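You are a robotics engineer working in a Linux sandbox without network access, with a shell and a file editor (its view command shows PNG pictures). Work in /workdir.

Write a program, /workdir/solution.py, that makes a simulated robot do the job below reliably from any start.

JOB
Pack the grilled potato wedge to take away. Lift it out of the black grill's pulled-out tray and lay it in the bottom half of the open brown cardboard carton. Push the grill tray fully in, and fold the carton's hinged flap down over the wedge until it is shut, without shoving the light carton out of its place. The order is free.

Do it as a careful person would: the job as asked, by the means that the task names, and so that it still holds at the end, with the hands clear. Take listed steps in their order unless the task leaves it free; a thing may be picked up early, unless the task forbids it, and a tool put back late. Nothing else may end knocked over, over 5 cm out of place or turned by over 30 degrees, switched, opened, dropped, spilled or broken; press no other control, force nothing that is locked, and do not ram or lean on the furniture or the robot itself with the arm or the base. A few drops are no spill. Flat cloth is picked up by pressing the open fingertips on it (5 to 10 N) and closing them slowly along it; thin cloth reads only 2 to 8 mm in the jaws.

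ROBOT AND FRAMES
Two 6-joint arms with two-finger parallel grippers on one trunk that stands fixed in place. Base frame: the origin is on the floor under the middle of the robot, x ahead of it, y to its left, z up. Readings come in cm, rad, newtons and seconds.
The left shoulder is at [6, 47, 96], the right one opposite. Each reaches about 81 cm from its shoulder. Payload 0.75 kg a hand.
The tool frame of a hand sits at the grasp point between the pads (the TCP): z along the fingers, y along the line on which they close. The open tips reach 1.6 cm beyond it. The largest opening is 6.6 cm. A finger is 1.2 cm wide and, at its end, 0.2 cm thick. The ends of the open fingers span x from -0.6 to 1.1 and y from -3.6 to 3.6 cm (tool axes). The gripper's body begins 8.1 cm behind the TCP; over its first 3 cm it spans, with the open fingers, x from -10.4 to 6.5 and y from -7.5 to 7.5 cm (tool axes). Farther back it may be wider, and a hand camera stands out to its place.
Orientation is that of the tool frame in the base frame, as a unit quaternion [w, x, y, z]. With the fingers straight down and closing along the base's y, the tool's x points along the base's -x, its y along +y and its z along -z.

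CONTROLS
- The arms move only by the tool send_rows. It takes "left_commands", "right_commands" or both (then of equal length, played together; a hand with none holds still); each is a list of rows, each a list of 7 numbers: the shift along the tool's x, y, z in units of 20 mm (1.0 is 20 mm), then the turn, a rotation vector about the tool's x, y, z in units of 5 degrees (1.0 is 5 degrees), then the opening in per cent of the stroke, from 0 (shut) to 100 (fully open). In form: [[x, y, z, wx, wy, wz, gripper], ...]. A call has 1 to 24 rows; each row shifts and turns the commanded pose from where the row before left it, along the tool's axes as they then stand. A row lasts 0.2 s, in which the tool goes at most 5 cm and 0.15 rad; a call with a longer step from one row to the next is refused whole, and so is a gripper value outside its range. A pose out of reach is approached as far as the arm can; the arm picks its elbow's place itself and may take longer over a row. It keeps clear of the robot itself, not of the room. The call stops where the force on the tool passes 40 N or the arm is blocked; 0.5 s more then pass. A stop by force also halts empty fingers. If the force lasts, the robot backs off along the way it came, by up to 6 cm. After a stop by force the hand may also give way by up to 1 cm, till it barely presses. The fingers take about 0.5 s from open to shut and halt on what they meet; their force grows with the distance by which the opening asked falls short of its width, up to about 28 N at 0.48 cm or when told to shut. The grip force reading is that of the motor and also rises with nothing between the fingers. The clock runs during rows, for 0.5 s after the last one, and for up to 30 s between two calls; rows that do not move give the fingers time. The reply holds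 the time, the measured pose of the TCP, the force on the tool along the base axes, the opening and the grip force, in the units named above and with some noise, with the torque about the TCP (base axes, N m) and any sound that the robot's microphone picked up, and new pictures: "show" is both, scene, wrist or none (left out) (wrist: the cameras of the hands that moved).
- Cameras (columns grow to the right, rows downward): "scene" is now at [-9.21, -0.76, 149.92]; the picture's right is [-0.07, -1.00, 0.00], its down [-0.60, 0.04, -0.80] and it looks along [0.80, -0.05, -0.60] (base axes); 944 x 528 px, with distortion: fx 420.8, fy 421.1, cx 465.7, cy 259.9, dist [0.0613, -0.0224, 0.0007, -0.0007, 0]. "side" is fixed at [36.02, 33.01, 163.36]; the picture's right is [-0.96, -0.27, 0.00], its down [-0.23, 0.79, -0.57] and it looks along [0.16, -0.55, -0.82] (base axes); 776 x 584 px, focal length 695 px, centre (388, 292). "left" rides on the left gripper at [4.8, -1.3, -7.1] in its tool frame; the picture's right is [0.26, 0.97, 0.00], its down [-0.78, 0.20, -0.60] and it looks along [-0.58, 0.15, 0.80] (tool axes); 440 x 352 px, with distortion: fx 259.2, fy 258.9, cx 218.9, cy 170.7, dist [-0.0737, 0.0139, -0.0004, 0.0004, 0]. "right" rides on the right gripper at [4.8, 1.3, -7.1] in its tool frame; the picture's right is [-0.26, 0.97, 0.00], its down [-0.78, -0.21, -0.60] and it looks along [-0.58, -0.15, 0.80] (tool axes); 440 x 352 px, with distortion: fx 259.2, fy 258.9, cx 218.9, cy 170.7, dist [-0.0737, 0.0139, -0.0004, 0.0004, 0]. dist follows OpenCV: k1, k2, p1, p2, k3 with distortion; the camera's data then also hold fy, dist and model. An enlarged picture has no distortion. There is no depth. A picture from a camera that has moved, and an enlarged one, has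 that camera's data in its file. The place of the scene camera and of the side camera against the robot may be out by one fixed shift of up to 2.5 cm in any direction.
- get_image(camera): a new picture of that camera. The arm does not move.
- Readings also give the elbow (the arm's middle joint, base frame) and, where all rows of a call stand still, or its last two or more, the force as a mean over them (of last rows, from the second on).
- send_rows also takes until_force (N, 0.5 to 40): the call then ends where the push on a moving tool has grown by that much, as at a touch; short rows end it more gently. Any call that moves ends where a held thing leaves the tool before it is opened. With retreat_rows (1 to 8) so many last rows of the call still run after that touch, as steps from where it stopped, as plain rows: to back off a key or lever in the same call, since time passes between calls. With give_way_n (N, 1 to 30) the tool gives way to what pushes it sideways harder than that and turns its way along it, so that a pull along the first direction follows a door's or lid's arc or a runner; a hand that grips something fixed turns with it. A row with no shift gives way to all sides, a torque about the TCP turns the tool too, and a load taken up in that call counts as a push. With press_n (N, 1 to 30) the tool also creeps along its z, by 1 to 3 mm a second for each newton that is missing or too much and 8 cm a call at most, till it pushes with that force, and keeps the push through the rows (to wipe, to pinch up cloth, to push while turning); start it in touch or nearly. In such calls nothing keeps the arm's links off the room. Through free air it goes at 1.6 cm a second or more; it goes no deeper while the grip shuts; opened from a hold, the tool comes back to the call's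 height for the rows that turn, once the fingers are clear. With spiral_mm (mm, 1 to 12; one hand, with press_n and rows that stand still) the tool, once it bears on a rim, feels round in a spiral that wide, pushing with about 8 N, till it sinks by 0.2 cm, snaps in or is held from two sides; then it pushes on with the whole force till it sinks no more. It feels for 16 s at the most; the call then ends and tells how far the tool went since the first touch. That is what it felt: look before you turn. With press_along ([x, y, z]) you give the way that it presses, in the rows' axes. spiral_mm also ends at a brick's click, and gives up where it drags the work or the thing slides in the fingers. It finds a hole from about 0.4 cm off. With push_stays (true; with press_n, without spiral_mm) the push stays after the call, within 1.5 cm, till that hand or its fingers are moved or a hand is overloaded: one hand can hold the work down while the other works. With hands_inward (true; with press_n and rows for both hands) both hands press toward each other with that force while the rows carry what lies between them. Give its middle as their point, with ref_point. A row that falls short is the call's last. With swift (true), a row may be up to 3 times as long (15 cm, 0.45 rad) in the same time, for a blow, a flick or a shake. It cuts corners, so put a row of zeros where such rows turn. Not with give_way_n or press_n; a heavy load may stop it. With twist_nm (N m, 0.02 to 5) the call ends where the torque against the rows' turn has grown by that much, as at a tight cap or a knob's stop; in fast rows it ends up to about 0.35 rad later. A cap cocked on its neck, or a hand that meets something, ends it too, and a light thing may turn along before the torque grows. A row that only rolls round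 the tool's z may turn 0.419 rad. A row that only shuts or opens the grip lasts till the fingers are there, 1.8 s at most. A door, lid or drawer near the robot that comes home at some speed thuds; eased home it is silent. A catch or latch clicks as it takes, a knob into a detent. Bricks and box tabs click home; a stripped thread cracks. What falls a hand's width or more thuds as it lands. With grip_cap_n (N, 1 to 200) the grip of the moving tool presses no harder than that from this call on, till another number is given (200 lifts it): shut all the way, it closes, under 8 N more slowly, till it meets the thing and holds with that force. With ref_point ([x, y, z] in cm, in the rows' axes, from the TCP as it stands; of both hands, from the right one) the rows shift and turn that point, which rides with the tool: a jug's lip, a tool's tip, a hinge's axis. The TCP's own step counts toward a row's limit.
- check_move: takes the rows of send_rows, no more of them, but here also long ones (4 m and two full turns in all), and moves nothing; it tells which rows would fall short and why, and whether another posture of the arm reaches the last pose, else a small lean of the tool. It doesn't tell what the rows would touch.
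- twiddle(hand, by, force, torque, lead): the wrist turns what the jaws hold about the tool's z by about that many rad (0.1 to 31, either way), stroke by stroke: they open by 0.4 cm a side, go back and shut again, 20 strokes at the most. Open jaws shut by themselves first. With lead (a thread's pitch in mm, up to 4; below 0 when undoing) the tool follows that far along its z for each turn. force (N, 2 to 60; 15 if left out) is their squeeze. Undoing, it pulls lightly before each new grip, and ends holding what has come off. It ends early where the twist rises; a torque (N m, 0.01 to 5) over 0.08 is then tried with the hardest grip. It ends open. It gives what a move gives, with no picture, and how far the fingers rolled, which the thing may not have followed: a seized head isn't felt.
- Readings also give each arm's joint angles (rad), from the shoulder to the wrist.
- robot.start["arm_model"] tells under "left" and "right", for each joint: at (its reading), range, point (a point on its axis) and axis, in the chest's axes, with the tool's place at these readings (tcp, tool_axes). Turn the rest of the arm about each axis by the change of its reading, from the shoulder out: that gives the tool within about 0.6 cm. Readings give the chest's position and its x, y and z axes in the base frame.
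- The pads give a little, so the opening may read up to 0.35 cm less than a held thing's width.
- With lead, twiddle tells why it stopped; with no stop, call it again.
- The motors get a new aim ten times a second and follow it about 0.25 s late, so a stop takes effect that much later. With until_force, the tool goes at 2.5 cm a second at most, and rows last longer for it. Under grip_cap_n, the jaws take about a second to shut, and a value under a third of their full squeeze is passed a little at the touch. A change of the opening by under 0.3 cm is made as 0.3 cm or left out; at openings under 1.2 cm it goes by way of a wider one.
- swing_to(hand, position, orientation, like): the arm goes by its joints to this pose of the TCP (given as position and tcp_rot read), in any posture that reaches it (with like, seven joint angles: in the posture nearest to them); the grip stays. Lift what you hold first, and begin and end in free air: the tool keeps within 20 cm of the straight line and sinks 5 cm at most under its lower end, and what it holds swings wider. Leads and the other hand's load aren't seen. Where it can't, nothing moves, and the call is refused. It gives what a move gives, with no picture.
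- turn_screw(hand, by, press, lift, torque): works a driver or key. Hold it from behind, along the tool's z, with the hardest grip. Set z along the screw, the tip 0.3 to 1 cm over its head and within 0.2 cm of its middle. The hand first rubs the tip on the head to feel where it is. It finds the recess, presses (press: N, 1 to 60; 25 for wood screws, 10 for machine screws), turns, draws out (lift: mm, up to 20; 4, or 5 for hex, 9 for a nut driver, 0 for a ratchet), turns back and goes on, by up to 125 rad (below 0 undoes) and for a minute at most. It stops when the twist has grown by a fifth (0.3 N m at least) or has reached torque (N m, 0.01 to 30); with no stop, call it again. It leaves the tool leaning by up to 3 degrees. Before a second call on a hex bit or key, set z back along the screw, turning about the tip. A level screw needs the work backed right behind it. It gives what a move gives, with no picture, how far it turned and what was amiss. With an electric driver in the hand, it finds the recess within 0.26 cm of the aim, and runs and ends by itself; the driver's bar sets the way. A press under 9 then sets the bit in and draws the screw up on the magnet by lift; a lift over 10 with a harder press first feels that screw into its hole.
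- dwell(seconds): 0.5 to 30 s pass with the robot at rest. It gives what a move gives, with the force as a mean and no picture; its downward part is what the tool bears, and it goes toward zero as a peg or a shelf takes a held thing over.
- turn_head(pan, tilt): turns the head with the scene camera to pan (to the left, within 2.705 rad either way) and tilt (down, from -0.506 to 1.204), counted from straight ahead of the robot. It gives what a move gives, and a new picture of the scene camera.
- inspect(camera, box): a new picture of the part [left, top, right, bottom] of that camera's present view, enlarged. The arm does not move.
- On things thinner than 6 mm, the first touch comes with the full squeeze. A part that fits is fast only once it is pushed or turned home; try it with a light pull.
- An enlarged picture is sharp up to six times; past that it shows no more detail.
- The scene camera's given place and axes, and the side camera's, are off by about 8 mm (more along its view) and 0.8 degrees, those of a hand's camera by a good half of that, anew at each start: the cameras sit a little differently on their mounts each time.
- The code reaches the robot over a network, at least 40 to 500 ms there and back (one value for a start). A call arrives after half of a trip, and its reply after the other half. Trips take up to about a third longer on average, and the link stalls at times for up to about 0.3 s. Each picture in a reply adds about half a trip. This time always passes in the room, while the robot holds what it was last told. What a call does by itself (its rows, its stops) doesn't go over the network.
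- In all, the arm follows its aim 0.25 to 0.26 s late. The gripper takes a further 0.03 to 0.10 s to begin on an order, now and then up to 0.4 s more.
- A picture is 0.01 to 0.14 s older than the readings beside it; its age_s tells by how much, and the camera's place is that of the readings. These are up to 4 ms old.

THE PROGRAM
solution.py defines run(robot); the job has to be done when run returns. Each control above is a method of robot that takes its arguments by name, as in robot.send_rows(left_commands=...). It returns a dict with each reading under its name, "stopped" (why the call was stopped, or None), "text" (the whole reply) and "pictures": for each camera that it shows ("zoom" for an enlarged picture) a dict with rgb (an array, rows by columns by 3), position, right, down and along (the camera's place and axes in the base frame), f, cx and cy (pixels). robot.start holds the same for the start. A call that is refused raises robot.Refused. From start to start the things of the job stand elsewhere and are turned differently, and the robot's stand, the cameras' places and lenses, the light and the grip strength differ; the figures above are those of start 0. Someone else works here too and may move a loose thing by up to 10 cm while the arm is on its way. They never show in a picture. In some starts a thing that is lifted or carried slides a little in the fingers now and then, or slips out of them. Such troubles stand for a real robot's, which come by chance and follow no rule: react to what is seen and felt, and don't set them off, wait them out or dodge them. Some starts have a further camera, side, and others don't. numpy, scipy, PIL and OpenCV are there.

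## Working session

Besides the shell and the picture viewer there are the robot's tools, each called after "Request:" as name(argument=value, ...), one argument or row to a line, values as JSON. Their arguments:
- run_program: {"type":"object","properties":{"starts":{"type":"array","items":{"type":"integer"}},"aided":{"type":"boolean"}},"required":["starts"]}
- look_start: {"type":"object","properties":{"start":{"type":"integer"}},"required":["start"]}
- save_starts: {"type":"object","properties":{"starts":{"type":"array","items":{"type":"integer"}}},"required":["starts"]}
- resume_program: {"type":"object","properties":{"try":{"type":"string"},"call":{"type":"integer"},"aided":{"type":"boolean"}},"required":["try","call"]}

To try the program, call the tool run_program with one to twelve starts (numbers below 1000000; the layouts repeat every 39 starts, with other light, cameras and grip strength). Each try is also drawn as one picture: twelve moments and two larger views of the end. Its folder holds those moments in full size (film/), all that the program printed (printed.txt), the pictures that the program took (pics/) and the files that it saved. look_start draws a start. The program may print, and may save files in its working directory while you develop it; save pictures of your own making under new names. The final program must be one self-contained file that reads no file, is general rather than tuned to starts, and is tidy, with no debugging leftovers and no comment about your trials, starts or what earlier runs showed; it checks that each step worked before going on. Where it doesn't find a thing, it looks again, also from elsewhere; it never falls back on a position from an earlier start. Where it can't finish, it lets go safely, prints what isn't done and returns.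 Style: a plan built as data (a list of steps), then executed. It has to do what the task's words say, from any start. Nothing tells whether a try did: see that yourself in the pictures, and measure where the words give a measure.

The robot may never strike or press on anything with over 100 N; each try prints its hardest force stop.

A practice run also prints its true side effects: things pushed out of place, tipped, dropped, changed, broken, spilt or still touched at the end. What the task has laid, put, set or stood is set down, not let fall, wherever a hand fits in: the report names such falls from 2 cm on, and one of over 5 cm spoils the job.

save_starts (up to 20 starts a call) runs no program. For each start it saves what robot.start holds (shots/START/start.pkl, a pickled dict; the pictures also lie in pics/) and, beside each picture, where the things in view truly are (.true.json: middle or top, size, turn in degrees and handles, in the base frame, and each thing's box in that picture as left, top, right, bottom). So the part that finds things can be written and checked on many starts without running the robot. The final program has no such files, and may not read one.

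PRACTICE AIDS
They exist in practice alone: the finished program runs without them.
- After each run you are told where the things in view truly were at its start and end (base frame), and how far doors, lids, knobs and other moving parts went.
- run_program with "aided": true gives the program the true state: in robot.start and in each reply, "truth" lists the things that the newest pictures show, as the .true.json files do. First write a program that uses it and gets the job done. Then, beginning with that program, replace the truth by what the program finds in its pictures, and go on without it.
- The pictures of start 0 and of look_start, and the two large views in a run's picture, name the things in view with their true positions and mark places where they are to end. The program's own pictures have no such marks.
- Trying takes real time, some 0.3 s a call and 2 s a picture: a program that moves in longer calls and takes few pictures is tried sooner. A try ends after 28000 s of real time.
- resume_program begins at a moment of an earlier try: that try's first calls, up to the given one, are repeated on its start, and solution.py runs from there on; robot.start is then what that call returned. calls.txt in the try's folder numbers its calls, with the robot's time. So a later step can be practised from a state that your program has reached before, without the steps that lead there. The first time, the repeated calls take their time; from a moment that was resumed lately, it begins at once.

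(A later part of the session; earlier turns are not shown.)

```bash
cd /workdir; cat src/d_plan.py
```

```text
# --------------------------------------------------------------------------------- choosing poses

PITCHES = np.arange(-4, 6) * 0.15
PINCH_ROLLS = (0.21, 0.26, 0.23, 0.19, 0.29)
CARRY_HEIGHT = 4.7


@dataclass(frozen=True)
class Move:
    """A chosen hand pose with the way up from it; crowding is as Arm.crowding gives it."""
    pose: np.ndarray
    back: np.ndarray
    crowding: float
    cost: float

    def backed(self, arm, distance):
        limit = max(EASY_REACH + 1, length(arm.wrists(self.pose)))
        return arm.drawn_in(shifted(self.pose, self.back * distance), limit)


@dataclass(frozen=True)
class Hold:
    """The hand's lean against the level wedge, and how far from the wedge's middle it grips."""
    pitch: float
    roll: float
    shift: float = 0.0

    @property
    def load(self):
        """Points along the wedge, in the tool frame."""
        along = np.array([-np.cos(self.pitch), 0, np.sin(self.pitch)])
        up = np.array([-np.sin(self.pitch), 0, -np.cos(self.pitch)])
        return lower_corner(self.pitch) + 0.7 * up + (np.linspace(-2.8, 2.8, 5) - self.shift)[:, None] * along


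def lower_corner(pitch):
    """The part of the fingers' ends that is lowest at this pitch, in the tool frame."""
    return TIP + 0.6 * np.clip(np.asarray(pitch) / 0.15, -1, 1)[..., None] * X


def resting(poses, height, opening, load=()):
    """The poses, raised or lowered till the lowest part of the fingers or their load is at this height."""
    up = frames(poses)[..., 2, :]
    lowest = up @ TIP - 0.6 * np.abs(up[..., 0]) - (opening / 2 + 0.2) * np.abs(up[..., 1])
    if len(load):
        lowest = np.minimum(lowest, (up @ load.T).min(-1) - Wedge.HALF_HEIGHT)
    return shifted(poses, (height - lowest - poses[..., 2])[..., None] * Z)


def cheapest(arm, poses, backs, costs, opening, boxes, load=(), keep=200):
    """The best move and its index, once strain and crowding at each pose and above it are added to the costs."""
    costs, crowd = costs + arm.strain(poses), np.full(len(poses), np.inf)
    total = crowd.copy()
    live = np.flatnonzero(np.isfinite(costs))
    if len(live):
        crowd[live] = arm.crowding(poses[live], opening, boxes, load)
        live = live[np.argsort(costs[live] + 12 * crowd[live] ** 2)[:keep]]
        limit = np.maximum(EASY_REACH + 1, length(arm.wrists(poses[live])))
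        for distance in (3, 6, 9, 13):
            raised = arm.drawn_in(shifted(poses[live], backs[live] * distance), limit)
            crowd[live] = np.maximum(crowd[live], arm.crowding(raised, opening, boxes, load))
            costs[live] += np.minimum(arm.strain(raised), 10) / 4
        total[live] = costs[live] + 12 * crowd[live] ** 2
    best = total.argmin()
    return Move(poses[best], backs[best], crowd[best], total[best]), best


def plan_laying(arm, carton, boxes, hold, changes, yaw_now=None):
    """The best pose for setting the wedge down on the carton's floor; changes are those of pitch to try."""
    yaw, change, rocking, spot = choices(np.radians(np.arange(0, 360, 15)), changes, (-0.2, 0, 0.2), range(9))
    aside = np.where(spot > 0, 1.3, 0)[:, None] * heading(carton.yaw + spot * np.pi / 4)
    poses = poses_at(carton.base + aside, yaw, hold.pitch + change, hold.roll + rocking, hold.load.mean(0))
    poses = arm.unwound(resting(poses, carton.base[2] + Carton.THICKNESS, 2 * Wedge.HALF_WIDTH, hold.load))
    costs = 6 * np.abs(change) + 4 * np.abs(rocking) + 0.4 * (spot > 0)
    costs += 0 if yaw_now is None else 0.4 * np.abs(poses[:, 3] - yaw_now)
    return cheapest(arm, poses, np.tile(Z, (len(poses), 1)), costs, RELEASE_OPENING, boxes, hold.load, keep=80)[0]


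def best_pinch(arm, wedge, carton, boxes, costs, side, skew, pitch, roll, shift, aside):
    """The cheapest of many ways to stand the open fingers round the wedge, and its hold.

    The grip turns the wedge into line with the fingers, which must not swing it against the carton.
    """
    yaw = wedge.yaw + np.pi * (side < 0)
    spot = wedge.foot + shift[:, None] * heading(yaw) + aside[:, None] * heading(yaw + np.pi / 2)
    poses = poses_at(spot, yaw + skew, pitch, -side * roll, lower_corner(pitch))
    poses = arm.unwound(resting(poses, wedge.foot[2], PINCH_OPENING))
    gripped = spot + (np.linspace(-0.5, 0.5, 5)[:, None] * Wedge.LENGTH - shift)[..., None] * heading(yaw + skew)
    costs = costs + 4 * np.maximum(2.2 - carton.gap(gripped).min(0), 0) ** 2 + 0.2 * np.abs(arm.angles(poses)[:, 5])
    backs = heading(yaw + skew) * -np.sin(pitch)[:, None] + np.cos(pitch)[:, None] * Z
    if carton.gap(wedge.foot) < 4:
        backs = -frames(poses)[..., 2]
    move, best = cheapest(arm, poses, backs, costs, PINCH_OPENING, boxes)
    return move, Hold(pitch[best], -side[best] * roll[best], shift[best])


def plan_grasp(arm, wedge, carton, boxes, lost, later):
    """A pinch that will carry the wedge, once so many have lost it; later is the further cost by side and pitch.

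    One side of the wedge slopes, so the hand rolls to bring the finger on the skin side lower. Without pitch
    the whole end of the other finger bears on the slope, which counts for more with every loss.
    """
    roll = PINCH_ROLLS[lost % len(PINCH_ROLLS)]
    ways = choices((1, -1), (-0.4, -0.2, 0, 0.2, 0.4), PITCHES, [roll], (-1.3, -0.7, 0, 0.7, 1.3), [0])
    side, skew, pitch, _, shift, _ = ways
    costs = (6 * np.abs(skew) + 2.5 * pitch ** 2 + min(1 + lost, 4) * (pitch != 0) + 1.5 * shift ** 2
             + [later.get(key, 0) for key in zip(side, pitch)])
    return best_pinch(arm, wedge, carton, boxes, costs, *ways)


def plan_catch(arm, wedge, carton, boxes):
    """A pinch that is good enough to slide the wedge along on what it lies on."""
    ways = choices((1, -1), np.arange(-2, 3) * 0.4, np.arange(-3, 5) * 0.22, (-0.35, -0.15, 0, 0.18, 0.35),
                   np.arange(-3, 4) * 0.75, (-0.45, 0, 0.45))
    _, skew, pitch, roll, shift, aside = ways
    costs = 3 * skew ** 2 + pitch ** 2 + 3 * np.abs(roll - 0.18) + 0.4 * shift ** 2 + 2 * np.abs(aside)
    return best_pinch(arm, wedge, carton, boxes, costs, *ways)


def plan_slide(arm, wedge, hold, grill, boxes):
    """The level shift of the hand that takes a caught wedge to where the fingers have most room."""
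    distance, angle = choices((3, 5, 7, 9), np.arange(16) * np.pi / 8)
    shifts = distance[:, None] * heading(angle)
    on_the_way = np.max([arm.crowding(shifted(arm.pose, share * shifts), arm.width, boxes, hold.load)
                         for share in (1.5 / distance[:, None], 0.5, 0.75, 1)], axis=0)
    count, there = np.ones(len(shifts)), []
    for side in (1, -1):
        yaw = wedge.yaw + np.pi * (side < 0)
        poses = arm.unwound(poses_at(wedge.foot + shifts, yaw * count, 0 * count, -side * PINCH_ROLLS[0] * count, TIP))
        there.append(3 * arm.crowding(arm.drawn_in(poses), PINCH_OPENING + 2, boxes, wider=2)
                     + 0.3 * np.minimum(arm.strain(poses), 4))
    costs = (12 * on_the_way ** 2 + np.min(there, axis=0) + 0.1 * distance
             + np.minimum(arm.strain(shifted(arm.pose, shifts)), 20)
             + np.maximum(-Grill.TABLE_EDGE - grill.local(wedge.foot + shifts)[:, 0], 0))
    return shifts[costs.argmin()]


def plan_sweep(arm, wedge, carton, grill, boxes):
    """The start and the shifts of a stroke of the shut fingers along the carton's wall, which may veer outward."""
    outward = carton.yaw + np.round((bearing(wedge.foot - carton.base) - carton.yaw) / (np.pi / 2)) * np.pi / 2
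    out, along = heading(outward), heading(outward + np.pi / 2)
    way, gap, spin, lean, lead, veer = choices((1, -1), (1.2, 1.8, 2.4, 3.1, 4.2), np.arange(8) * np.pi / 4,
                                               np.arange(1, 7) * 0.15, np.arange(-2, 3) * 0.35, (0, 0.5, 1.1))
    onward, inside = way[:, None] * along, (wedge.foot - carton.base) @ out - Carton.FLOOR - gap
    poses = np.c_[wedge.foot - inside[:, None] * out - 5.5 * onward, outward + spin,
                  (lead[:, None] * onward - lean[:, None] * out)[:, :2]]
    poses = arm.unwound(resting(shifted(poses, -frames(poses) @ TIP), wedge.foot[2], 0))
    veered = np.cos(veer)[:, None] * onward + np.sin(veer)[:, None] * out
    shifts = np.array([first * onward + then * veered for first, then in ((0, 0), (3, 0), (6, 0), (6, 2.5), (6, 5))])
    left_at, half = wedge.foot + 5 * onward + 3 * veered, wedge.seen / 2 * heading(wedge.yaw)
    inside_near_end = inside - np.sign(onward @ half) * (half @ out)
    costs = (arm.strain(shifted(poses, shifts)).max(0) + gap + lean + np.abs(lead) - 2 * veer
             + 6 * np.maximum(1.2 - inside_near_end, 0) ** 2
             + 3 * np.maximum(1 - Grill.TABLE_EDGE - grill.local(left_at)[:, 0], 0)
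             + np.maximum(5 - np.min([box.distance(left_at) for box in grill.body_boxes()], axis=0), 0))
    live, on_the_way = np.isfinite(costs), np.zeros(len(costs))
    for shift in shifts[1:] if live.any() else ():
        on_the_way[live] = np.maximum(on_the_way[live], arm.crowding(shifted(poses, shift)[live], 0, boxes))
    move, best = cheapest(arm, poses, -frames(poses)[..., 2], costs + 20 * on_the_way ** 4, 0, boxes)
    return replace(move, crowding=max(move.crowding, on_the_way[best])), shifts[:, best]


def eased(corners, step):
    """Poses along the corners, at most step apart, that start and end slowly."""
    gaps = np.diff(corners, axis=0)
    progress = np.r_[0, np.cumsum(np.maximum(length(gaps[:, :3]) / step, length(gaps[:, 3:]) / 0.12))]
    marks = np.pad(np.linspace(0, progress[-1], int(progress[-1]) + 2), 2, "edge")
    marks = (marks[:-2] + marks[1:-1] + marks[2:])[1:] / 3
    return np.transpose([np.interp(marks, progress, column) for column in np.transpose(corners)])


def refine(cost, middle, spread, rounds=12, count=48):
    """Lowers a cost of many candidates at once by drawing them round the best so far; returns cost and candidate."""
    random, best = np.random.default_rng(0), middle
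    for _ in range(rounds):
        draws = np.r_[[best], middle + spread * random.standard_normal((count, *middle.shape))]
        costs = cost(draws)
        elite = draws[np.argsort(costs)[:count // 6]]
        best, spread = elite[0], (spread + np.sqrt(((elite - middle) ** 2).mean(0))) / 2
        middle = elite.mean(0)
    return costs.min(), best


def plan_carry(arm, end, load, carton, grill, boxes):
    """A smooth path to over the end pose that keeps low, above all near the carton, so that a slip does no harm.

    Three bends shape it, whose z is the height of the wedge's underside over the worktop.
    """
    boxes = boxes + carton.bottom_boxes(margin=1.1) + carton.flap_boxes()
    ends = np.array([arm.pose, end])
    limit = max(EASY_REACH + 1, length(arm.wrists(ends)).max())
    ends[:, 2] = CARRY_HEIGHT
    spline = BSpline(np.r_[0, 0, np.linspace(0, 1, 4), 1, 1], np.eye(5), 2)(np.linspace(0, 1, 24))

    def paths(bends):
        poses = spline[:, 1:-1] @ bends + spline[:, [0, -1]] @ ends
        heights = np.maximum(poses[..., 2], CARRY_HEIGHT)
        return arm.drawn_in(resting(poses, carton.base[2] + heights, 2 * Wedge.HALF_WIDTH, load), limit), heights

    def costs(bends):
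        path, heights = paths(bends)
        gaps, places, rise = np.diff(path, axis=1), path[:, 1:, :3], heights[:, 1:] - CARRY_HEIGHT
        steps, inward = length(gaps[..., :3]), grill.local(places)[..., 0]
        off_worktop = np.clip(1.5 - Grill.TABLE_EDGE - inward, 0, 2) + np.clip(inward + 1, 0, 1)
        near_carton = np.clip(1.5 - carton.gap(places) / 5, 0, 1)
        risk = 0.05 + 0.008 * rise + 0.08 * np.minimum(rise, 4) * near_carton + 0.4 * off_worktop
        crowd = arm.crowding(path[:, 1:].reshape(-1, 6), arm.width, boxes, load).reshape(risk.shape)
        return (risk * np.maximum(steps, 20 * length(gaps[..., 3:])) + 12 * crowd ** 2 + np.maximum(steps - 3, 0) ** 2
                + 0.2 * np.minimum(arm.strain(path[:, 1:]), 10)).sum(1)

    radius, angle = choices((12, 17), np.arange(12) * np.pi / 6)
    detours = np.r_[carton.base + radius[:, None] * heading(angle), [ends.mean(0)[:3]]] - ends.mean(0)[:3]
    bends = shifted(np.linspace(*ends, 5)[1:-1], detours[:, None] * [[0.5], [1], [0.4]])
    found = []
    for height in (CARRY_HEIGHT, 11, 20):
        bends[..., 2] = height
        found.append(refine(costs, bends[costs(bends).argmin()], np.array([2.5, 2.5, 2, 0.5, 0.2, 0.2])))
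        if found[-1][0] < 3:
            break
    return paths(min(found, key=lambda route: route[0])[1])[0]


def plan_push(arm, grill, boxes):
    """Poses of the shut fingers just before the tray's front and just short of where it is in."""
    options = []
    for left, first, last, gap in choices((0, -6, 6), (-0.15, 0, 0.15, 0.3), (0.3, 0.45, 0.6), (3.4, 2.0)).T:
        tips = np.array([grill.at(-Grill.TRAY_LIP - back, left, 1.3) for back in (max(grill.out, 0) + gap, 3)])
        start, end = arm.unwound(poses_at(tips, np.full(2, grill.yaw), np.array([first, last]), np.zeros(2), TIP))
        path = np.r_[between(shifted(start, 8 * Z), start, 2), between(start, shifted(end, 2.5 * grill.axes[:, 0]), 2)]
        cost = 12 * arm.crowding(path, 0, boxes).max() ** 2 + arm.strain(path).max()
        options.append((cost + 0.05 * abs(left) + last - first + 2 * (gap < 3), len(options), start, end))
    cost, _, start, end = min(options)
    if cost > 15:
        raise Setback("there is no room for the hand before the tray")
    return start, end


def on_flap(arm, carton, ways, gap=0.0):
    """Poses that lay the shut fingers against the flap's top.

    A way is the hand's spin, its lean toward the carton and along the hinge, and its place along the hinge.
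    """
    axes, top = carton.flap_axes, carton.flap_boxes()[0]
    outward = np.interp(carton.flap, (1.0, 1.9), (10.6, 10.0))
    poses = np.c_[carton.hinge + (ways[:, 3:] * Y + [outward, 0, Carton.FLAP_DEPTH]) @ axes.T,
                  carton.yaw + ways[:, 0], ways[:, 1:3] @ carton.axes[:2, :2].T]
    tools = np.swapaxes(frames(poses), 1, 2)
    poses[:, :3] -= TIP @ tools
    fingers = np.r_[FINGER, FINGER * [1, -1, 1, 1]]
    for _ in range(4):
        depth = (fingers[:, 3] - top.distance(poses[:, None, :3] + fingers[:, :3] @ tools)).max(1)
        poses = shifted(poses, np.maximum(depth, 0)[:, None] * axes[:, 2])
    return arm.unwound(shifted(poses, gap * axes[:, 2]))


def folding_costs(arm, carton, boxes, final, ways):
    """The cost of each way to come down behind the flap and fold it; poor ways are given up early."""
    _, toward, along, aside = ways.T
    glancing = np.maximum(carton.flap - 1.4 - toward - 0.4 * np.abs(along), 0)
    costs = (20 * glancing ** 2 + toward ** 2 + 1.5 * along ** 2 + 0.2 * np.abs(aside)
             + 5 * np.maximum(np.abs(aside) - 3.5, 0) ** 2)
    stages = ([(carton.flap, 2.5, 0)] + [(flap, 0, 0) for flap in np.linspace(final, carton.flap, 6)]
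              + [(carton.flap, 2.5, lift) for lift in (2.5, 5, 8)])
    crowd, strain = np.zeros((2, len(ways)))
    for count, (flap, gap, lift) in enumerate(stages):
        live = np.argsort(costs + strain + crowd)[:400 if count else None]
        costs[np.setdiff1d(np.arange(len(ways)), live)] = np.inf
        stage = replace(carton, flap=flap)
        poses = on_flap(arm, stage, ways[live], gap)
        limit = np.maximum(EASY_REACH + 1, length(arm.wrists(poses)))
        poses = arm.drawn_in(shifted(poses, lift * Z), limit)
        strain[live] = np.maximum(strain[live], arm.strain(poses) + 0.1 * np.abs(arm.angles(poses)[:, 5]))
        flap_boxes = [replace(box, touch=0 if gap else 2) for box in stage.flap_boxes(1.8 if gap else 1.5)]
        nearness = arm.crowding(poses, 0, boxes + stage.bottom_boxes() + flap_boxes)
        crowd[live] = np.maximum(crowd[live], 12 * nearness ** 2 + 20 * nearness ** 6)
    return costs + strain + crowd


def plan_folding(arm, carton, boxes, final):
    """The cost of this arm's best stroke that folds the flap to the final angle, and its poses from behind the flap."""
    ways = choices(np.arange(12) * np.pi / 6, np.arange(-3, 4) * 0.2, np.arange(-5, 6) * 0.25, (-3.3, 0, 3.3)).T
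    costs = folding_costs(arm, carton, boxes, final, ways)
    cost, way = costs.min(), ways[costs.argmin()]
    if 5 < cost < np.inf:
        cost, way = refine(lambda ways: folding_costs(arm, carton, boxes, final, ways), way,
                           np.array([0.3, 0.12, 0.15, 1.0]), rounds=8)
    flaps = np.linspace(carton.flap, final, int(abs(carton.flap - final) / 0.06) + 2)
    arc = [(carton.flap, gap) for gap in (2.5, 1.8, 1.2, 0.6)] + [(flap, 0) for flap in flaps]
    return cost, np.concatenate([on_flap(arm, replace(carton, flap=flap), way[None], gap) for flap, gap in arc])


def plan_view(arm, target, distance, boxes, screens=()):
    """A pose from which the hand's camera sees the target clear of the fingers and of the screens."""
    swing, pitch = choices(np.linspace(-1, 1, 9), np.linspace(-0.6, 0.6, 9))
    camera, sight = np.array([4.8, -1.3 * arm.sign, -7.1]), distance * np.array([-0.36, 0.12 * arm.sign, 0.925])
    poses = arm.unwound(poses_at(target, bearing(target - arm.shoulder) + swing, pitch, 0 * pitch, camera + sight))
    costs = (np.abs(swing) + 2 * np.abs(pitch) + 3 * arm.strain(poses)
             + 30 * arm.crowding(poses, STROKE, boxes, wider=2.5) ** 2)
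    rays = target - np.linspace(0.05, 0.8, 25)[:, None, None] * (frames(poses) @ sight)
    costs += 3 * (2 - np.min([np.full(len(poses), 2), *(box.distance(rays).min(0) for box in screens)], axis=0))
    if np.isinf(costs.min()):
        raise Setback(f"the {arm.side} hand cannot get a view of the place")
    return poses[costs.argmin()]
```

```bash
cd /workdir; cat src/c_arm.py
```

```text
# ---------------------------------------------------------------------------------------- the arms

UPPER_ARM, FOREARM, HAND = 30.59, 30.0, 19.97
SHOULDER = np.array([6.0, 47.0, 0.0])
STROKE, PINCH_OPENING, RELEASE_OPENING = 6.6, 2.7, 3.2
GRIP_FORCE, SHUT_FORCE, FIRM_PUSH = 4.0, 10.0, 31.0
TIP = np.array([0.3, 0.0, 1.6])
EASY_REACH, FULL_REACH = 56.5, 59.3

# Spheres that fill a finger (x, y beyond the pad, z, radius) and the rest of the hand.
FINGER = np.array([[0.0, 0.15, 1.3, 0.3], [0.6, 0.15, 1.3, 0.3], [-0.2, 0.45, 0.4, 0.5], [0.7, 0.45, 0.4, 0.5],
                   [-0.4, 0.7, -0.6, 0.7], [0.8, 0.7, -0.6, 0.7], [-0.6, 0.95, -1.8, 0.95], [0.9, 0.95, -1.8, 0.95],
                   [-1.0, 1.2, -3.2, 1.2], [1.1, 1.2, -3.2, 1.2], [-1.5, 1.4, -4.7, 1.5], [1.5, 1.4, -4.7, 1.5],
                   [0.0, 1.2, -6.4, 1.9]])
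BODY = np.array([[x, y, -8.5, 1.8] for x in (-1.3, 1.3) for y in (-6.1, -3.1, 0, 3.1, 6.1)]
                + [[3.2, 0, -10, 2], [-5.5, 0, -11.2, 2.4], [-9.2, -0.8, -11.2, 2.9], [-9.2, 0.8, -11.2, 2.9],
                   [-1.4, 0, -11.8, 3], [0, 0, -14.5, 3.2], [0, 0, -17.3, 3.4], [0, 0, -20, 3.9]])
HAND_CAMERA = np.array([5.1, -1.3, -8.2, 1.7])


def joint_angles(wrist, frame):
    """Waist, shoulder, elbow, forearm roll, wrist pitch and wrist spin; wrist counts from the shoulder."""
    span = np.clip(length(wrist), 5, UPPER_ARM + FOREARM - 0.01)
    waist = bearing(wrist)
    shoulder = (np.arccos(wrist[..., 2] / length(wrist))
                - np.arccos((UPPER_ARM ** 2 + span ** 2 - FOREARM ** 2) / (2 * UPPER_ARM * span)))
    elbow = np.arccos((span ** 2 - UPPER_ARM ** 2 - FOREARM ** 2) / (2 * UPPER_ARM * FOREARM))
    hand = about(Y, -shoulder - elbow) @ about(Z, -waist) @ frame
    return np.stack([waist, shoulder, elbow, np.arctan2(hand[..., 1, 2], hand[..., 0, 2]),
                     np.arccos(np.clip(hand[..., 2, 2], -1, 1)), np.arctan2(hand[..., 2, 1], -hand[..., 2, 0])], -1)


def linkage(angles):
    """Elbow, wrist and TCP, counted from the shoulder, and the tool's axes."""
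    upper = about(Z, angles[..., 0]) @ about(Y, angles[..., 1])
    fore = upper @ about(Y, angles[..., 2])
    frame = fore @ about(Z, angles[..., 3]) @ about(Y, angles[..., 4]) @ about(Z, angles[..., 5])
    elbow = UPPER_ARM * upper[..., 2]
    wrist = elbow + FOREARM * fore[..., 2]
    return elbow, wrist, wrist + HAND * frame[..., 2], frame


def friction_lead(angles, way):
    """How far each joint's aim must run ahead, given the way that it last moved."""
    lead = way * np.array([0.003, 0.007, 0.009, 0.003, 0.004, 0.003])
    if way[1] < 0:
        lead[1] = -0.0008 * max(length(linkage(angles)[1][:2]) - 11, 5)
    return lead


class Arm:
    """One arm, moved in world poses.

    It learns the shift from its readings to the world (offset), the errors in its joints' zeros (bias)
    and how far its camera sits from the stated place (mount).
    """

    def __init__(self, robot, side):
        self.robot, self.side = robot, side
        self.sign = 1 if side == "left" else -1
        self.anchor = np.array(robot.start["chest position"], float) + SHOULDER * [1, self.sign, 1]
        self.offset, self.bias, self.mount = np.zeros(3), np.zeros(6), np.zeros(3)
        self.aligned = False
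        self.note(robot.start)
        self.opening, self.grip_cap = STROKE, 200
        self.reset_aim()

    def note(self, reply):
        w, x, y, z = reply[f"{self.side}_tcp_rot"]
        self.read_place = np.array(reply[f"{self.side}_position"], float)
        self.read_frame = Rotation.from_quat([x, y, z, w]).as_matrix()
        self.read_angles = joint_angles(self.read_place - HAND * self.read_frame[:, 2] - self.anchor, self.read_frame)
        self.width, self.force = reply[f"{self.side}_width"], length(reply[f"{self.side}_ft_force"])

    def reset_aim(self):
        self.aim = (self.read_place, self.read_frame)
        self.goal, self.way, self.trim = self.read_angles, np.zeros(6), np.zeros(6)

    @property
    def shoulder(self):
        return self.anchor + self.offset

    @property
    def place(self):
        return self.shoulder + linkage(self.read_angles + self.bias)[2]

    @property
    def frame(self):
        return linkage(self.read_angles + self.bias)[3]

    @property
    def tip(self):
        return self.place + self.frame @ TIP

    @property
    def pose(self):
        return self.unwound(pose_of(self.place, self.frame))

    @property
    def rest_pose(self):
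        return np.r_[self.shoulder + [29, 2 * self.sign - 5, 20], 0, 0.9, 0]

    @property
    def parked(self):
        return length(self.place - self.rest_pose[:3]) < 3

    @property
    def holding(self):
        return self.grip_cap == GRIP_FORCE and 0.5 < self.width < 2.8

    def calibrate(self, place, frame):
        """Explains where the hand was seen to be, with errors that are small at the fingertips in usual postures."""
        usual = joint_angles(choices(np.linspace(27, 54, 4), [0], [9]).T, FINGERS_DOWN)

        def misfit(errors):
            bias, offset = errors[:6], errors[6:]
            _, _, reach, axes = linkage(self.read_angles + bias)
            return np.r_[(self.anchor + offset + reach - place) / 0.25,
                         Rotation.from_matrix(axes @ frame.T).as_rotvec() / 0.008,
                         (linkage(usual + bias)[2] - linkage(usual)[2]).ravel() / 1.4, bias / 0.045, offset / 1.7]

        self.bias, self.offset = np.split(least_squares(misfit, np.zeros(9)).x, [6])
        self.aligned = True

    def wrists(self, poses):
        return poses[..., :3] - HAND * frames(poses)[..., 2] - self.shoulder

    def angles(self, poses):
        """The joint angles for the poses, as the motors will read them."""
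        return joint_angles(self.wrists(poses), frames(poses)) - self.bias

    def unwound(self, poses):
        """The same poses, with the yaw that the wrist reaches without passing its end stop."""
        poses, angles = np.array(poses, float), self.angles(poses)
        centre = angles[..., 0] - wrap(angles[..., 5])
        poses[..., 3] = centre + wrap(poses[..., 3] - centre)
        return poses

    def drawn_in(self, poses, limit=EASY_REACH + 1):
        """The poses, moved level toward the shoulder where the wrist would lie beyond the limit."""
        wrist = self.wrists(poses)
        out = length(wrist[..., :2])
        excess = np.maximum(out - np.sqrt(np.maximum(limit ** 2 - wrist[..., 2] ** 2, 1)), 0)
        return shifted(poses, -excess[..., None] * heading(bearing(wrist)))

    def strain(self, poses):
        """A cost for postures near the arm's limits; infinite beyond them."""
        _, _, elbow, roll, pitch, spin = np.moveaxis(np.abs(self.angles(poses)), -1, 0)
        span = (UPPER_ARM + FOREARM) * np.cos(elbow / 2)
        nearness = np.stack([(span - EASY_REACH) / (FULL_REACH - EASY_REACH), (20 - span) / 6, (roll - 1.3) / 0.9,
                             (pitch - 1.95) / 0.18, (0.5 - pitch) / 0.3, (spin - 2.6) / 0.3], -1)
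        return np.where(nearness.max(-1) > 1, np.inf, 2 * (np.maximum(nearness, 0) ** 2).sum(-1))

    def spheres(self, poses, opening):
        """Centres and radii of the spheres that fill the fingers, the hand and the forearm at each pose."""
        fingers = np.r_[FINGER + [0, opening / 2, 0, 0], (FINGER + [0, opening / 2, 0, 0]) * [1, -1, 1, 1]]
        hand = np.r_[fingers, BODY, [HAND_CAMERA * [1, self.sign, 1, 1]]]
        centres = poses[:, None, :3] + hand[:, :3] @ np.swapaxes(frames(poses), 1, 2)
        elbow, wrist, _, _ = linkage(self.angles(poses) + self.bias)
        forearm = self.shoulder + wrist[:, None] + np.linspace(0.13, 0.65, 5)[:, None] * (elbow - wrist)[:, None]
        return np.concatenate([centres, forearm], 1), np.r_[hand[:, 3], [3.6] * 5]

    def crowding(self, poses, opening, boxes, load=(), wider=1.0):
        """For each pose: 0 where every box has its margin, 1 where something touches, more where it cuts in."""
        centres, radii = self.spheres(poses, opening)
        bulk = np.where(np.arange(len(radii)) < 2 * len(FINGER), radii, np.inf)
        if len(load):
            carried = poses[:, None, :3] + load @ np.swapaxes(frames(poses), 1, 2)
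            centres = np.concatenate([centres, carried], 1)
            radii, bulk = (np.r_[values, [Wedge.HALF_HEIGHT] * len(load)] for values in (radii, bulk))
        worst = np.zeros(len(poses))
        for box in boxes:
            gaps = (box.distance(centres) - radii)[:, bulk > box.touch]
            worst = np.maximum(worst, 1 - gaps.min(1) / (box.margin * wider))
        return worst

    def shadows(self, margin):
        """Convex shapes round the whole arm as it stands, for telling what it hides in a picture."""
        centres, radii = self.spheres(self.pose[None], self.width)
        elbow, wrist, _, _ = linkage(self.read_angles + self.bias)
        ball = choices(*[(-1, 0, 1)] * 3).T
        ball = ball[length(ball) > 0]
        ball /= length(ball)[:, None]
        links = [self.shoulder + np.r_[a + ball * (4.5 + margin), b + ball * (4.5 + margin)]
                 for a, b in ((0 * elbow, elbow), (elbow, wrist))]
        return [centre + ball * (radius + margin) for centre, radius in zip(centres[0], radii)] + links

    def send(self, rows, show="none"):
        reply = self.robot.send_rows(**{f"{self.side}_commands": rows}, show=show, grip_cap_n=self.grip_cap)
        self.note(reply)
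        if reply["stopped"] or "out of reach" in reply["text"]:
            self.reset_aim()
            raise Setback(f"the {self.side} arm was stopped: {reply['stopped'] or 'out of reach'}")
        return reply

    def rest(self, count, show="none"):
        return self.send([[0.0] * 6 + [100 * self.opening / STROKE]] * count, show)

    def rows_to(self, angles):
        """The rows that take the aim to these joint angles, allowing for friction."""
        moving = np.abs(angles - self.goal) > 3e-4
        self.way = np.where(moving, np.sign(angles - self.goal), self.way)
        self.goal = angles
        _, _, place, frame = linkage(angles + friction_lead(angles, self.way) + self.trim)
        return self.rows_for(place + self.anchor, frame)

    def rows_for(self, place, frame):
        shift, swing = place - self.aim[0], Rotation.from_matrix(self.aim[1].T @ frame).as_rotvec()
        count = int(max(length(shift) / 4.5, length(swing) / 0.14)) + 1
        rows = [[*((self.aim[1] @ turn(swing * k / count)).T @ shift / count / 2),
                 *(np.degrees(swing) / count / 5), 100 * self.opening / STROKE] for k in range(count)]
        self.aim = (place, frame)
        return np.array(rows).tolist()

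    def relax(self):
        """Takes the aim back to where the hand is, so that it touches without pressing."""
        rows = self.rows_for(self.read_place, self.read_frame)
        self.reset_aim()
        self.send(rows)

    def follow(self, poses, learn=True):
        """Moves through the poses, a row each. In free air, what is left over trims later aims."""
        if np.isinf(self.strain(poses[-1:])).any() and length(self.wrists(poses[-1])) > FULL_REACH + 0.8:
            raise Setback(f"a pose lies beyond the {self.side} arm's reach")
        self.goal = self.read_angles if learn else self.goal
        rows = [row for angles in self.angles(poses) for row in self.rows_to(angles)]
        for first in range(0, len(rows), 24):
            self.send(rows[first:first + 24])
        if learn:
            self.trim = np.clip(self.trim + 0.7 * wrap(self.goal - self.read_angles), -0.03, 0.03)

    def glide(self, pose, step=1.0, stride=2.5):
        """A straight, careful move in short calls that ends close to the pose."""
        for stop in between(self.pose, self.unwound(pose), stride, 0.3):
            self.follow(between(self.pose, stop, step))
        self.settle(pose)

    def settle(self, pose, within=0.25):
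        for _ in range(3):
            if length(self.place - pose[:3]) > within:
                self.follow(pose[None])

    def feel(self, pose, direction, free, limit, halts=1, lag=0.12, step=0.2):
        """Creeps on from a pose until something halts the hand; returns how far it got, or None.

        The hand has to stand still for so many steps and trail its aim by the lag, or by more within the free distance.
        One step will do against a firm push.
        """
        start, reached, stood = (self.place - pose[:3]) @ direction, 0.0, 0
        for ahead in np.arange(1, round(limit / step) + 3) * step:
            self.follow(shifted(pose, direction * (start + ahead))[None], learn=False)
            before, reached = reached, (self.place - pose[:3]) @ direction - start
            stood = stood + 1 if reached - before < 0.4 * step else 0
            trails = ahead - reached > (lag if start + reached > free else 0.8)
            if (stood >= halts and trails) or (stood and self.force > FIRM_PUSH):
                self.relax()
                return start + reached
        return None

    def grip(self, opening, cap=200):
        self.opening, self.grip_cap = opening, cap
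        self.rest(6 if cap == GRIP_FORCE else 2)

    def view(self):
        """A picture of the hand's camera, which is given in the tool frame."""
        picture = Picture(self.rest(1, show="wrist")["pictures"][self.side])
        picture.origin = (picture.origin - self.read_place) @ self.read_frame + self.mount
        picture.axes = self.read_frame.T @ picture.axes
        return picture

    def look(self):
        """A picture of the hand's camera, which is placed in the world."""
        picture = self.view()
        picture.origin = self.place + self.frame @ picture.origin
        picture.axes = self.frame @ picture.axes
        picture.hide(self.shadows(0.4)[:2 * len(FINGER)])
        return picture

    def travel(self, pose, boxes, top):
        """Goes up, across and down to a pose, no higher than it takes to keep clear."""
        start, end = self.pose, self.unwound(pose)
        limit = max(EASY_REACH + 1, length(self.wrists(np.array([start, end]))).max())
        routes = []
        for height in np.r_[np.arange(min(start[2], end[2]), top, 1.5), top]:
            corners = [start] + [shifted(p, Z * max(height - p[2], 0)) for p in (start, end)] + [end]
            legs = [self.drawn_in(between(a, b, 2.0), limit) for a, b in zip(corners, corners[1:])
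                    if length(a - b) > 0.01]
            path = np.concatenate(legs or [end[None]])
            crowd = self.crowding(path, max(self.opening, self.width), boxes, wider=1.7)
            awkward = np.isinf(self.strain(path)).sum()
            cost = 20 * crowd.max() ** 2 + (crowd ** 2).sum() + 0.1 * height + 0.5 * awkward
            routes.append((cost, len(routes), legs))
        for leg in min(routes)[2]:
            for part in np.array_split(leg, len(leg) // 12 + 1):
                self.follow(part)
        self.settle(end)
```

```bash
cd /workdir; cat src/b_vision.py
```

```text
# ------------------------------------------------------------------------------------------ vision

TAN, FAINT_TAN = 0.24, 0.19
HIGHLIGHT = 165


class Picture:
    """A picture without distortion or colour cast, with its camera.

    Tan tells how yellow a pixel is for its brightness, and allows for colours paling in highlights.
    """

    def __init__(self, data):
        rgb = data["rgb"]
        self.focal = data["f"]
        self.centre = np.array([data["cx"], data["cy"]]) - 0.5
        self.origin = np.array(data["position"], float)
        self.axes = np.array([data["right"], data["down"], data["along"]], float).T
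        if data.get("dist") is not None:
            ideal = np.array([[self.focal, 0, self.centre[0]], [0, self.focal, self.centre[1]], [0, 0, 1]])
            lens = ideal.copy()
            lens[1, 1] = data["fy"]
            rgb = cv2.undistort(rgb, lens, np.array(data["dist"], float), None, ideal)
        self.rgb = rgb
        samples = rgb[::3, ::3].reshape(-1, 3).astype(np.float32)
        samples = samples[(samples.max(1) < 245) & (samples.min(1) > 25)]
        cast = np.log(samples / samples[:, 1:2])
        grey = cast[np.abs(cast[:, 0] - cast[:, 2]) < 0.3]
        gain = np.exp(-np.median(grey, axis=0)) if len(grey) else np.ones(3, np.float32)
        image = cv2.GaussianBlur(rgb * gain, (0, 0), 0.7)
        self.light = image[..., :2].mean(2)
        self.yellow = self.light - image[..., 2]
        self.tan = self.yellow / (np.minimum(self.light, HIGHLIGHT) + 20)
        self.hidden = np.zeros(rgb.shape[:2], bool)

    def project(self, points):
        local = (points - self.origin) @ self.axes
        return self.centre + self.focal * local[..., :2] / np.maximum(local[..., 2:], 0.5)

    def cast(self, pixels, height):
        """Where the rays through these pixels meet a level plane."""
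        flat = (np.asarray(pixels, float) - self.centre) / self.focal
        rays = np.concatenate([flat, np.ones_like(flat[..., :1])], -1) @ self.axes.T
        return self.origin + rays * (height - self.origin[2]) / np.minimum(rays[..., 2:], -1e-3)

    def scale(self, point):
        """Pixels to a cm at this point."""
        return self.focal / ((point - self.origin) @ self.axes[:, 2])

    def cover(self, hulls):
        mask = np.zeros(self.hidden.shape, np.uint8)
        for hull in hulls:
            cv2.fillConvexPoly(mask, cv2.convexHull(self.project(hull).round().astype(np.int32)), 1)
        return mask > 0

    def hide(self, hulls):
        """Marks the grey pixels that parts of the robot may account for."""
        self.hidden |= self.cover(hulls) & grown(self.tan < 0.12, 3)


def grown(mask, by):
    return cv2.dilate(np.uint8(mask), np.ones((2 * int(by) + 1,) * 2, np.uint8)) > 0


def sample(image, pixels, outside=np.nan):
    return map_coordinates(image, [pixels[..., 1], pixels[..., 0]], order=1, cval=outside)


def climb(score, start, reaches, count):
    """Maximises a score of many candidates at once on ever finer grids round the best so far."""
    best = np.array(start, float)
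    for stage, reach in enumerate(reaches):
        grid = best + choices(*[np.linspace(-r, r, count if r else 1) for r in reach]).T
        values = score(grid, stage)
        best = grid[values.argmax()]
    return best, values.max()


def finger_offset(picture, half_opening):
    """How far a hand camera sits from its stated place, from the outline of the open fingers.

    The picture's camera is given in the tool frame. Returns the offset and a quality from 0 to 1.
    """
    outline = np.array([[-1.47, 0.38, -2.5], [-0.3, 0, 1.6], [0.9, 0, 1.6], [0.9, 0.2, 1.6], [1.56, 1.65, -1.5]])
    edges = [(side, (outline[[i, i + 1]] + half_opening * Y) * [1, side, 1], count)
             for side in (1, -1) for i, count in ((0, 20), (1, 8), (3, 16))]
    shade = np.log(picture.light + 15)
    blurred = [cv2.GaussianBlur(shade, (0, 0), blur) for blur in (3, 3, 1, 1)]

    def contrast(offsets, stage):
        steps = []
        for side, ends, count in edges:
            start, end = np.moveaxis(picture.project(ends - offsets[:, None]), 1, 0)
            pixels = start[:, None] + np.linspace(0.05, 0.95, count)[:, None] * (end - start)[:, None]
            outward = side * (end - start)[:, None, ::-1] * [1, -1] / length(end - start)[:, None, None]
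            reach = outward * (3 if stage < 2 else 1.2)
            steps.append(sample(blurred[stage], pixels + reach) - sample(blurred[stage], pixels - reach))
        return np.tanh(np.nan_to_num(np.concatenate(steps, 1)) / 0.3).mean(1)

    return climb(contrast, np.zeros(3), [[reach] * 3 for reach in (1.5, 0.4, 0.2, 0.06)], 11)


def silhouette(pixel_sets, spacing=4):
    """Points on the outer outline of overlapping convex shapes: two corners, a share and a normal each."""
    orders = [cv2.convexHull(np.float32(pixels), returnPoints=False)[:, 0] for pixels in pixel_sets]
    rings = [np.float32(pixels[order]) for pixels, order in zip(pixel_sets, orders)]
    found, first = [], 0
    for pixels, order, ring in zip(pixel_sets, orders, rings):
        for i, j in zip(order, np.roll(order, -1)):
            edge = pixels[j] - pixels[i]
            count = min(round(length(edge) / spacing), 150)
            normal = edge[::-1] * [1, -1] / max(length(edge), 1e-9)
            normal *= np.sign(normal @ (pixels[i] - pixels.mean(0)))
            for share in (np.arange(count) + 0.5) / max(count, 1):
                point = tuple(map(float, pixels[i] + share * edge))
                if all(cv2.pointPolygonTest(other, point, True) < -2 for other in rings if other is not ring):
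                    found.append((first + i, first + j, share, *normal))
        first += len(pixels)
    found = np.array(found).reshape(-1, 5)
    return found[:, 0].astype(int), found[:, 1].astype(int), found[:, 2:3], found[:, 3:]


def tan_edges(picture, pixels, normals, reach):
    """The edge of something tan that lies nearest along each normal, and a weight for it."""
    steps = np.arange(-reach - 3, reach + 3.01, 0.5)
    lines = pixels[:, None] + steps[:, None] * normals[:, None]
    tan, yellow, steps = sample(picture.tan, lines), sample(picture.yellow, lines), steps[6:-6]
    drop = np.nan_to_num(yellow[:, 4:-8] - yellow[:, 8:-4])
    inside, outside = np.nan_to_num(tan[:, :-12]), np.nan_to_num(tan[:, 12:], nan=9)
    visible = sample(np.float32(picture.hidden), lines[:, 6:-6], 1) < 0.5
    merit = drop * ((inside > TAN) & (outside < inside + 0.03) & visible)
    merit *= np.clip((inside - outside) / 0.12, 0.05, 1) * np.exp(-0.7 * (steps / reach) ** 2)
    rows, best = np.arange(len(pixels)), merit.argmax(1)
    near = np.clip(best[:, None] + np.arange(-3, 4), 0, len(steps) - 1)
    peak = np.maximum(drop[rows[:, None], near] - 0.5 * drop[rows, best][:, None], 0) + 1e-9
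    shift = (peak * steps[near]).sum(1) / peak.sum(1)
    strength = merit[rows, best]
    return pixels + shift[:, None] * normals, np.clip(strength / 15, 0, 1) * (strength > 3)


@dataclass(frozen=True)
class CartonFit:
    """The carton as a picture shows it; twist is the error in the camera's turn."""
    carton: Carton
    twist: np.ndarray
    matched: float
    overlap: float

    @property
    def good(self):
        return self.matched > 0.4 and self.overlap > 0.8

    @property
    def merit(self):
        return self.matched + 2 * self.overlap


def twisted_hulls(carton, twist, pivot):
    return [pivot + (hull - pivot) @ turn(twist) for hull in carton.hulls()]


def fit_carton(picture, prior, start, spread, pivot):
    """Aligns the carton's outline with the picture.

    Start and spread hold eight numbers: the change in place, yaw and flap, and the camera's twist.
    """
    def corners(change):
        return [picture.project(hull) for hull in twisted_hulls(prior.adjusted(change), change[5:], pivot)]

    change, spread = np.array(start, float), np.array(spread, float)
    weights = np.zeros(1)
    for reach in (18, 12, 7, 4, 2.5, 2):
        i, j, share, normals = silhouette(corners(change))
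        if len(share) < 20:
            break

        def outline(change):
            pixels = np.concatenate(corners(change))
            return pixels[i] * (1 - share) + pixels[j] * share

        edges, weights = tan_edges(picture, outline(change), normals, reach)
        change = least_squares(
            lambda change: np.r_[((outline(change) - edges) * normals).sum(1) * weights, 1.5 * change / spread],
            change, loss="soft_l1", f_scale=max(0.5, reach / 6), x_scale=spread, max_nfev=8).x
    carton = prior.adjusted(change)
    model = picture.cover(twisted_hulls(carton, change[5:], pivot))
    tan = picture.tan > np.where(model, FAINT_TAN, TAN)
    visible = grown(model, np.clip(1.5 * picture.scale(carton.base), 1, 60)) & ~picture.hidden
    overlap = (model & tan & visible).sum() / max(((model | tan) & visible).sum(), 1)
    return CartonFit(carton, change[5:], np.mean(weights > 0.3), overlap)


def slide_to_match(picture, hull_sets, shrink=4):
    """For each shape: how well it covers the tan pixels at its best place, and the shift to there."""
    evidence = np.float32(np.where(picture.tan > TAN, 1, np.where(picture.hidden, 0, -1)))
    evidence = cv2.resize(evidence, None, fx=1 / shrink, fy=1 / shrink, interpolation=cv2.INTER_AREA)
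    border = max(evidence.shape) // 3
    evidence = np.pad(evidence, border, constant_values=-0.1)
    results = []
    for hulls in hull_sets:
        shape = cv2.resize(np.float32(picture.cover(hulls)), None, fx=1 / shrink, fy=1 / shrink,
                           interpolation=cv2.INTER_AREA)
        _, merit, _, corner = cv2.minMaxLoc(cv2.matchTemplate(evidence, shape, cv2.TM_CCORR))
        results.append((merit, (np.array(corner) - border) * shrink))
    return results


def search_carton(picture, base, flaps, height_spread):
    """The best fit of a carton that is turned any way and stands near base."""
    guesses = [Carton(base, yaw, flap) for yaw in np.radians(np.arange(0, 360, 10)) for flap in flaps]
    matches = slide_to_match(picture, [guess.hulls() for guess in guesses])
    fits, tried = [], []
    for k in np.argsort([-merit for merit, _ in matches]):
        guess = guesses[k]
        if any(abs(wrap(guess.yaw - other.yaw)) < 0.3 and abs(guess.flap - other.flap) < 0.3 for other in tried):
            continue
        tried.append(guess)
        middle = guess.middle
        moved = picture.cast(picture.project(middle) + matches[k][1], middle[2]) - middle
        spread = [3, 3, height_spread, 0.3, 0.3, 1e-4, 1e-4, 1e-4]
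        fits.append(fit_carton(picture, replace(guess, base=base + moved), np.zeros(8), spread, picture.origin))
        if len(fits) == 4:
            break
    return max(fits, key=lambda fit: fit.merit)


def sight_carton(picture, carton, tcp, place_spread):
    """Fits a known carton in a hand's picture, to learn the error in the hand's place and turn."""
    spins = [picture.axes[:, 2] * angle for angle in np.linspace(-0.2, 0.2, 7)]
    matches = slide_to_match(picture, [twisted_hulls(carton, spin, tcp) for spin in spins], shrink=2)
    fits = []
    for k in np.argsort([-merit for merit, _ in matches])[:2]:
        shift = matches[k][1] / picture.scale(carton.middle)
        start = np.r_[picture.axes[:, :2] @ shift, 0, 0, spins[k]]
        fits.append(fit_carton(picture, carton, start, [place_spread] * 3 + [1e-4, 1e-4] + [0.08] * 3, tcp))
    return max(fits, key=lambda fit: fit.merit)


def patches(mask):
    """The connected patches of a mask, the largest first."""
    count, labels, stats, _ = cv2.connectedComponentsWithStats(np.uint8(mask))
    order = 1 + np.argsort(-stats[1:count, cv2.CC_STAT_AREA])
    return [labels == k for k in order[:12] if stats[k, cv2.CC_STAT_AREA] >= 15]


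def pixels_of(patch):
    return np.argwhere(patch)[:, ::-1]


def grill_probes(reach):
    """Points on the grill in pairs, the first of which looks lighter, with a weight for each pair."""
    wide, deep, top = Grill.HALF_WIDTH, Grill.DEPTH, Grill.HEIGHT
    pairs = []
    for left in np.linspace(-0.9, 0.9, 14) * wide:
        pairs.append(([deep + reach, left, top], [deep - reach, left, top], 0.5))
        pairs += [([0.1, left, top], [0.1 + side * 2 * reach, left, top], 0.7) for side in (1, -1)]
    for inward in np.linspace(0.05, 0.95, 10) * deep:
        pairs.append(([inward, -wide - reach, top], [inward, -wide + reach, top], 1))
    for side, shift, beside in itertools.product((1, -1), (-0.7, 0.7), (Z * (0.8 + reach), Y * (0.6 + reach))):
        runner = np.array(Grill.RUNNER) * [1, side, 1] + shift * Y
        pairs.append((runner, runner + beside * [1, np.sign(shift), 1], 2))
    lighter, darker, weights = (np.array(column, float) for column in zip(*pairs))
    return lighter, darker, weights / weights.sum()


def locate_grill(picture, table, near=None):
    """The grill as a dark slab with two light runner ends, and a quality from 0 to 1."""
    shade = np.log(picture.light + 10)

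    def placed(points, options):
        feet = np.c_[options[:, :2], np.full(len(options), table)]
        return picture.project(feet[:, None] + points @ about(Z, -options[:, 2]))

    if near is None:
        options = choices(np.arange(30, 80, 1.5), np.arange(-60, 60, 1.5), np.arange(-0.45, 0.46, 0.075)).T
        lighter, darker, _ = grill_probes(1.5)
        edge = (lighter[:, 0] > Grill.DEPTH) | (lighter[:, 1] < -Grill.HALF_WIDTH)
        slab = choices(np.linspace(2, Grill.DEPTH - 2, 4), np.linspace(-17, 17, 6), [Grill.HEIGHT]).T
        soft = cv2.GaussianBlur(shade, (0, 0), 2)
        merit = np.concatenate([
            np.minimum(sample(soft, placed(lighter[edge], part), 0) - sample(soft, placed(darker[edge], part), 9),
                       0.7).mean(1) - 3 * sample(soft, placed(slab, part), 9).std(1)
            for part in np.array_split(options, 16)])
        start = options[merit.argmax()]
    else:
        start = np.r_[near.front[:2], near.yaw]
    scale = picture.scale(np.r_[start[:2], table])
    stages = [(grill_probes(reach), cv2.GaussianBlur(shade, (0, 0), reach * scale / 2)) for reach in (1, 0.5, 0.3)]

    def contrast(options, stage):
        (lighter, darker, weights), image = stages[stage]
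        step = sample(image, placed(lighter, options)) - sample(image, placed(darker, options))
        return np.tanh(np.nan_to_num(step) / 0.3) @ weights

    (x, y, yaw), quality = climb(contrast, start, [(3, 3, 0.12), (0.9, 0.9, 0.035), (0.4, 0.4, 0.015)], 11)
    return Grill(np.array([x, y, table]), yaw), quality


def tray_travel(picture, grill):
    """How far the tray is out, from the glints on its front rim, and how clearly they stand out."""
    travels = np.arange(-2.5, 21, 0.1)
    travel, left = choices(travels, np.linspace(-15, 15, 61))
    points = grill.front + np.c_[-travel - Grill.TRAY_LIP, left, 0 * left + Grill.TRAY_RIM] @ grill.axes.T
    pixels = picture.project(points)
    strip = sample(np.log(picture.light + 10), pixels).reshape(len(travels), -1)
    clear = sample(np.float32(picture.hidden | (picture.tan > TAN)), pixels, 1).reshape(strip.shape) < 0.5
    ripple = np.nan_to_num(np.abs(strip[2:] - strip[:-2])) * clear[1:-1]
    profile = np.convolve(ripple.sum(1) / np.maximum(clear[1:-1].sum(1), 20), np.hanning(31) / 15, "same")
    return travels[1 + profile.argmax()], profile.max()


def measure_wedge(picture, patch, support):
    """The wedge that this patch shows if it lies on this support, else None.

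    What lies off the axis of the patch's thick part is a reflection in the tray's wall.
    """
    weights = cv2.distanceTransform(np.uint8(patch), cv2.DIST_L2, 5)[patch].astype(float) ** 4
    points = picture.cast(pixels_of(patch), support + Wedge.HALF_HEIGHT)[:, :2]
    _, directions = np.linalg.eigh(np.cov(points.T, aweights=weights))
    near = np.abs((points - np.average(points, 0, weights)) @ directions[:, 0]) < 1.4
    if near.mean() < 0.65:
        return None
    points = points[near]
    _, directions = np.linalg.eigh(np.cov(points.T))
    low, high = np.percentile(points @ directions, [0.5, 99.5], axis=0)
    width, span = high - low
    if not (3 < span < 8.6 and width > 0.9 and span > 1.4 * width):
        return None
    middle = directions @ [points.mean(0) @ directions[:, 0], (low[1] + high[1]) / 2]
    yaw = bearing(directions[:, 1])
    along, across = ((points - middle) @ about(Z, yaw)[:2, :2]).T
    return Wedge(np.r_[middle, support], wrap(yaw + np.pi * (np.polyfit(along, across, 2)[0] > 0)), span)


def blueness(picture, blur, mix):
    """A measure of hue that is lower for the wedge than for card; mix allows for the hue of shadows."""
    blurred = cv2.GaussianBlur(np.float32(picture.rgb), (0, 0), blur)
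    red, green, blue = np.moveaxis(np.log(blurred + 4), -1, 0)
    return blue - green - mix * (green - red)


def wedge_coloured(picture, carton, grill):
    """The tan pixels apart from the carton and, outside the tray, from its reflection in the worktop."""
    outline, hue = picture.cover(carton.hulls()), blueness(picture, 1.5, 0.9)
    card = hue[outline & (picture.tan > TAN)]
    mirrored = hue > (np.median(card) - 0.02 if len(card) > 500 else np.inf)
    tray = choices((-grill.out - Grill.TRAY_LIP, 0), (-Grill.TRAY_HALF, Grill.TRAY_HALF), (0, Grill.TRAY_RIM)).T
    mirrored &= ~picture.cover([grill.front + tray @ grill.axes.T])
    return (picture.tan > 0.21) & ~mirrored & ~grown(outline, np.clip(0.6 * picture.scale(carton.middle), 1, 20))


def loose_wedges(picture, carton, grill):
    """What may be the wedge, in the tray or on the worktop; the likeliest first."""
    table, floor, found = grill.front[2], grill.front[2] + Grill.TRAY_FLOOR, []
    for patch in patches(wedge_coloured(picture, carton, grill)):
        yellow, around = np.median(picture.yellow[patch]), picture.yellow[grown(patch, 5) & ~grown(patch, 2)]
        if not 0.25 < np.median(picture.tan[patch]) < 0.45 or np.mean(around > 0.55 * yellow) > 0.35:
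            continue
        in_tray = grill.in_tray(picture.cast(pixels_of(patch).mean(0), floor + Wedge.HALF_HEIGHT))
        wedge = measure_wedge(picture, patch, floor if in_tray else table)
        if wedge and (in_tray or yellow > 26 and grill.local(wedge.foot)[0] < 3):
            found.append((yellow * (1.5 if in_tray else 1), wedge))
    return [wedge for _, wedge in sorted(found, key=lambda entry: -entry[0])]


def floor_mark(picture, carton):
    """How clearly something of the wedge's shape is less blue than the carton's floor on both its sides.

    A shadow shifts the hue as well, and so vanishes for one of the mixes.
    """
    x, y, yaw = choices(*[np.arange(-4.5, 4.6, 0.3)] * 2, np.arange(16) * np.pi / 16)
    spines = np.c_[x, y, 0 * x + Wedge.HALF_HEIGHT][:, None] + np.linspace(-2, 2, 5)[:, None] * heading(yaw)[:, None]
    inside = np.abs(spines[..., :2]).max((1, 2)) < Carton.FLOOR - 0.5
    flanks = np.multiply.outer([-1.7, 0, 1.7], heading(yaw[inside] + np.pi / 2)[:, None])
    pixels = picture.project(carton.base + (spines[inside] + flanks) @ carton.axes.T)
    blur = 0.2 * picture.scale(carton.base)
    tints = np.array([sample(blueness(picture, blur, mix), pixels) for mix in (0.5, 0.9, 1.3)])
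    contrast = np.nan_to_num(tints[:, ::2] - tints[:, 1:2]).min((0, 1))
    return np.sort(contrast, 1)[:, 1].max()
```

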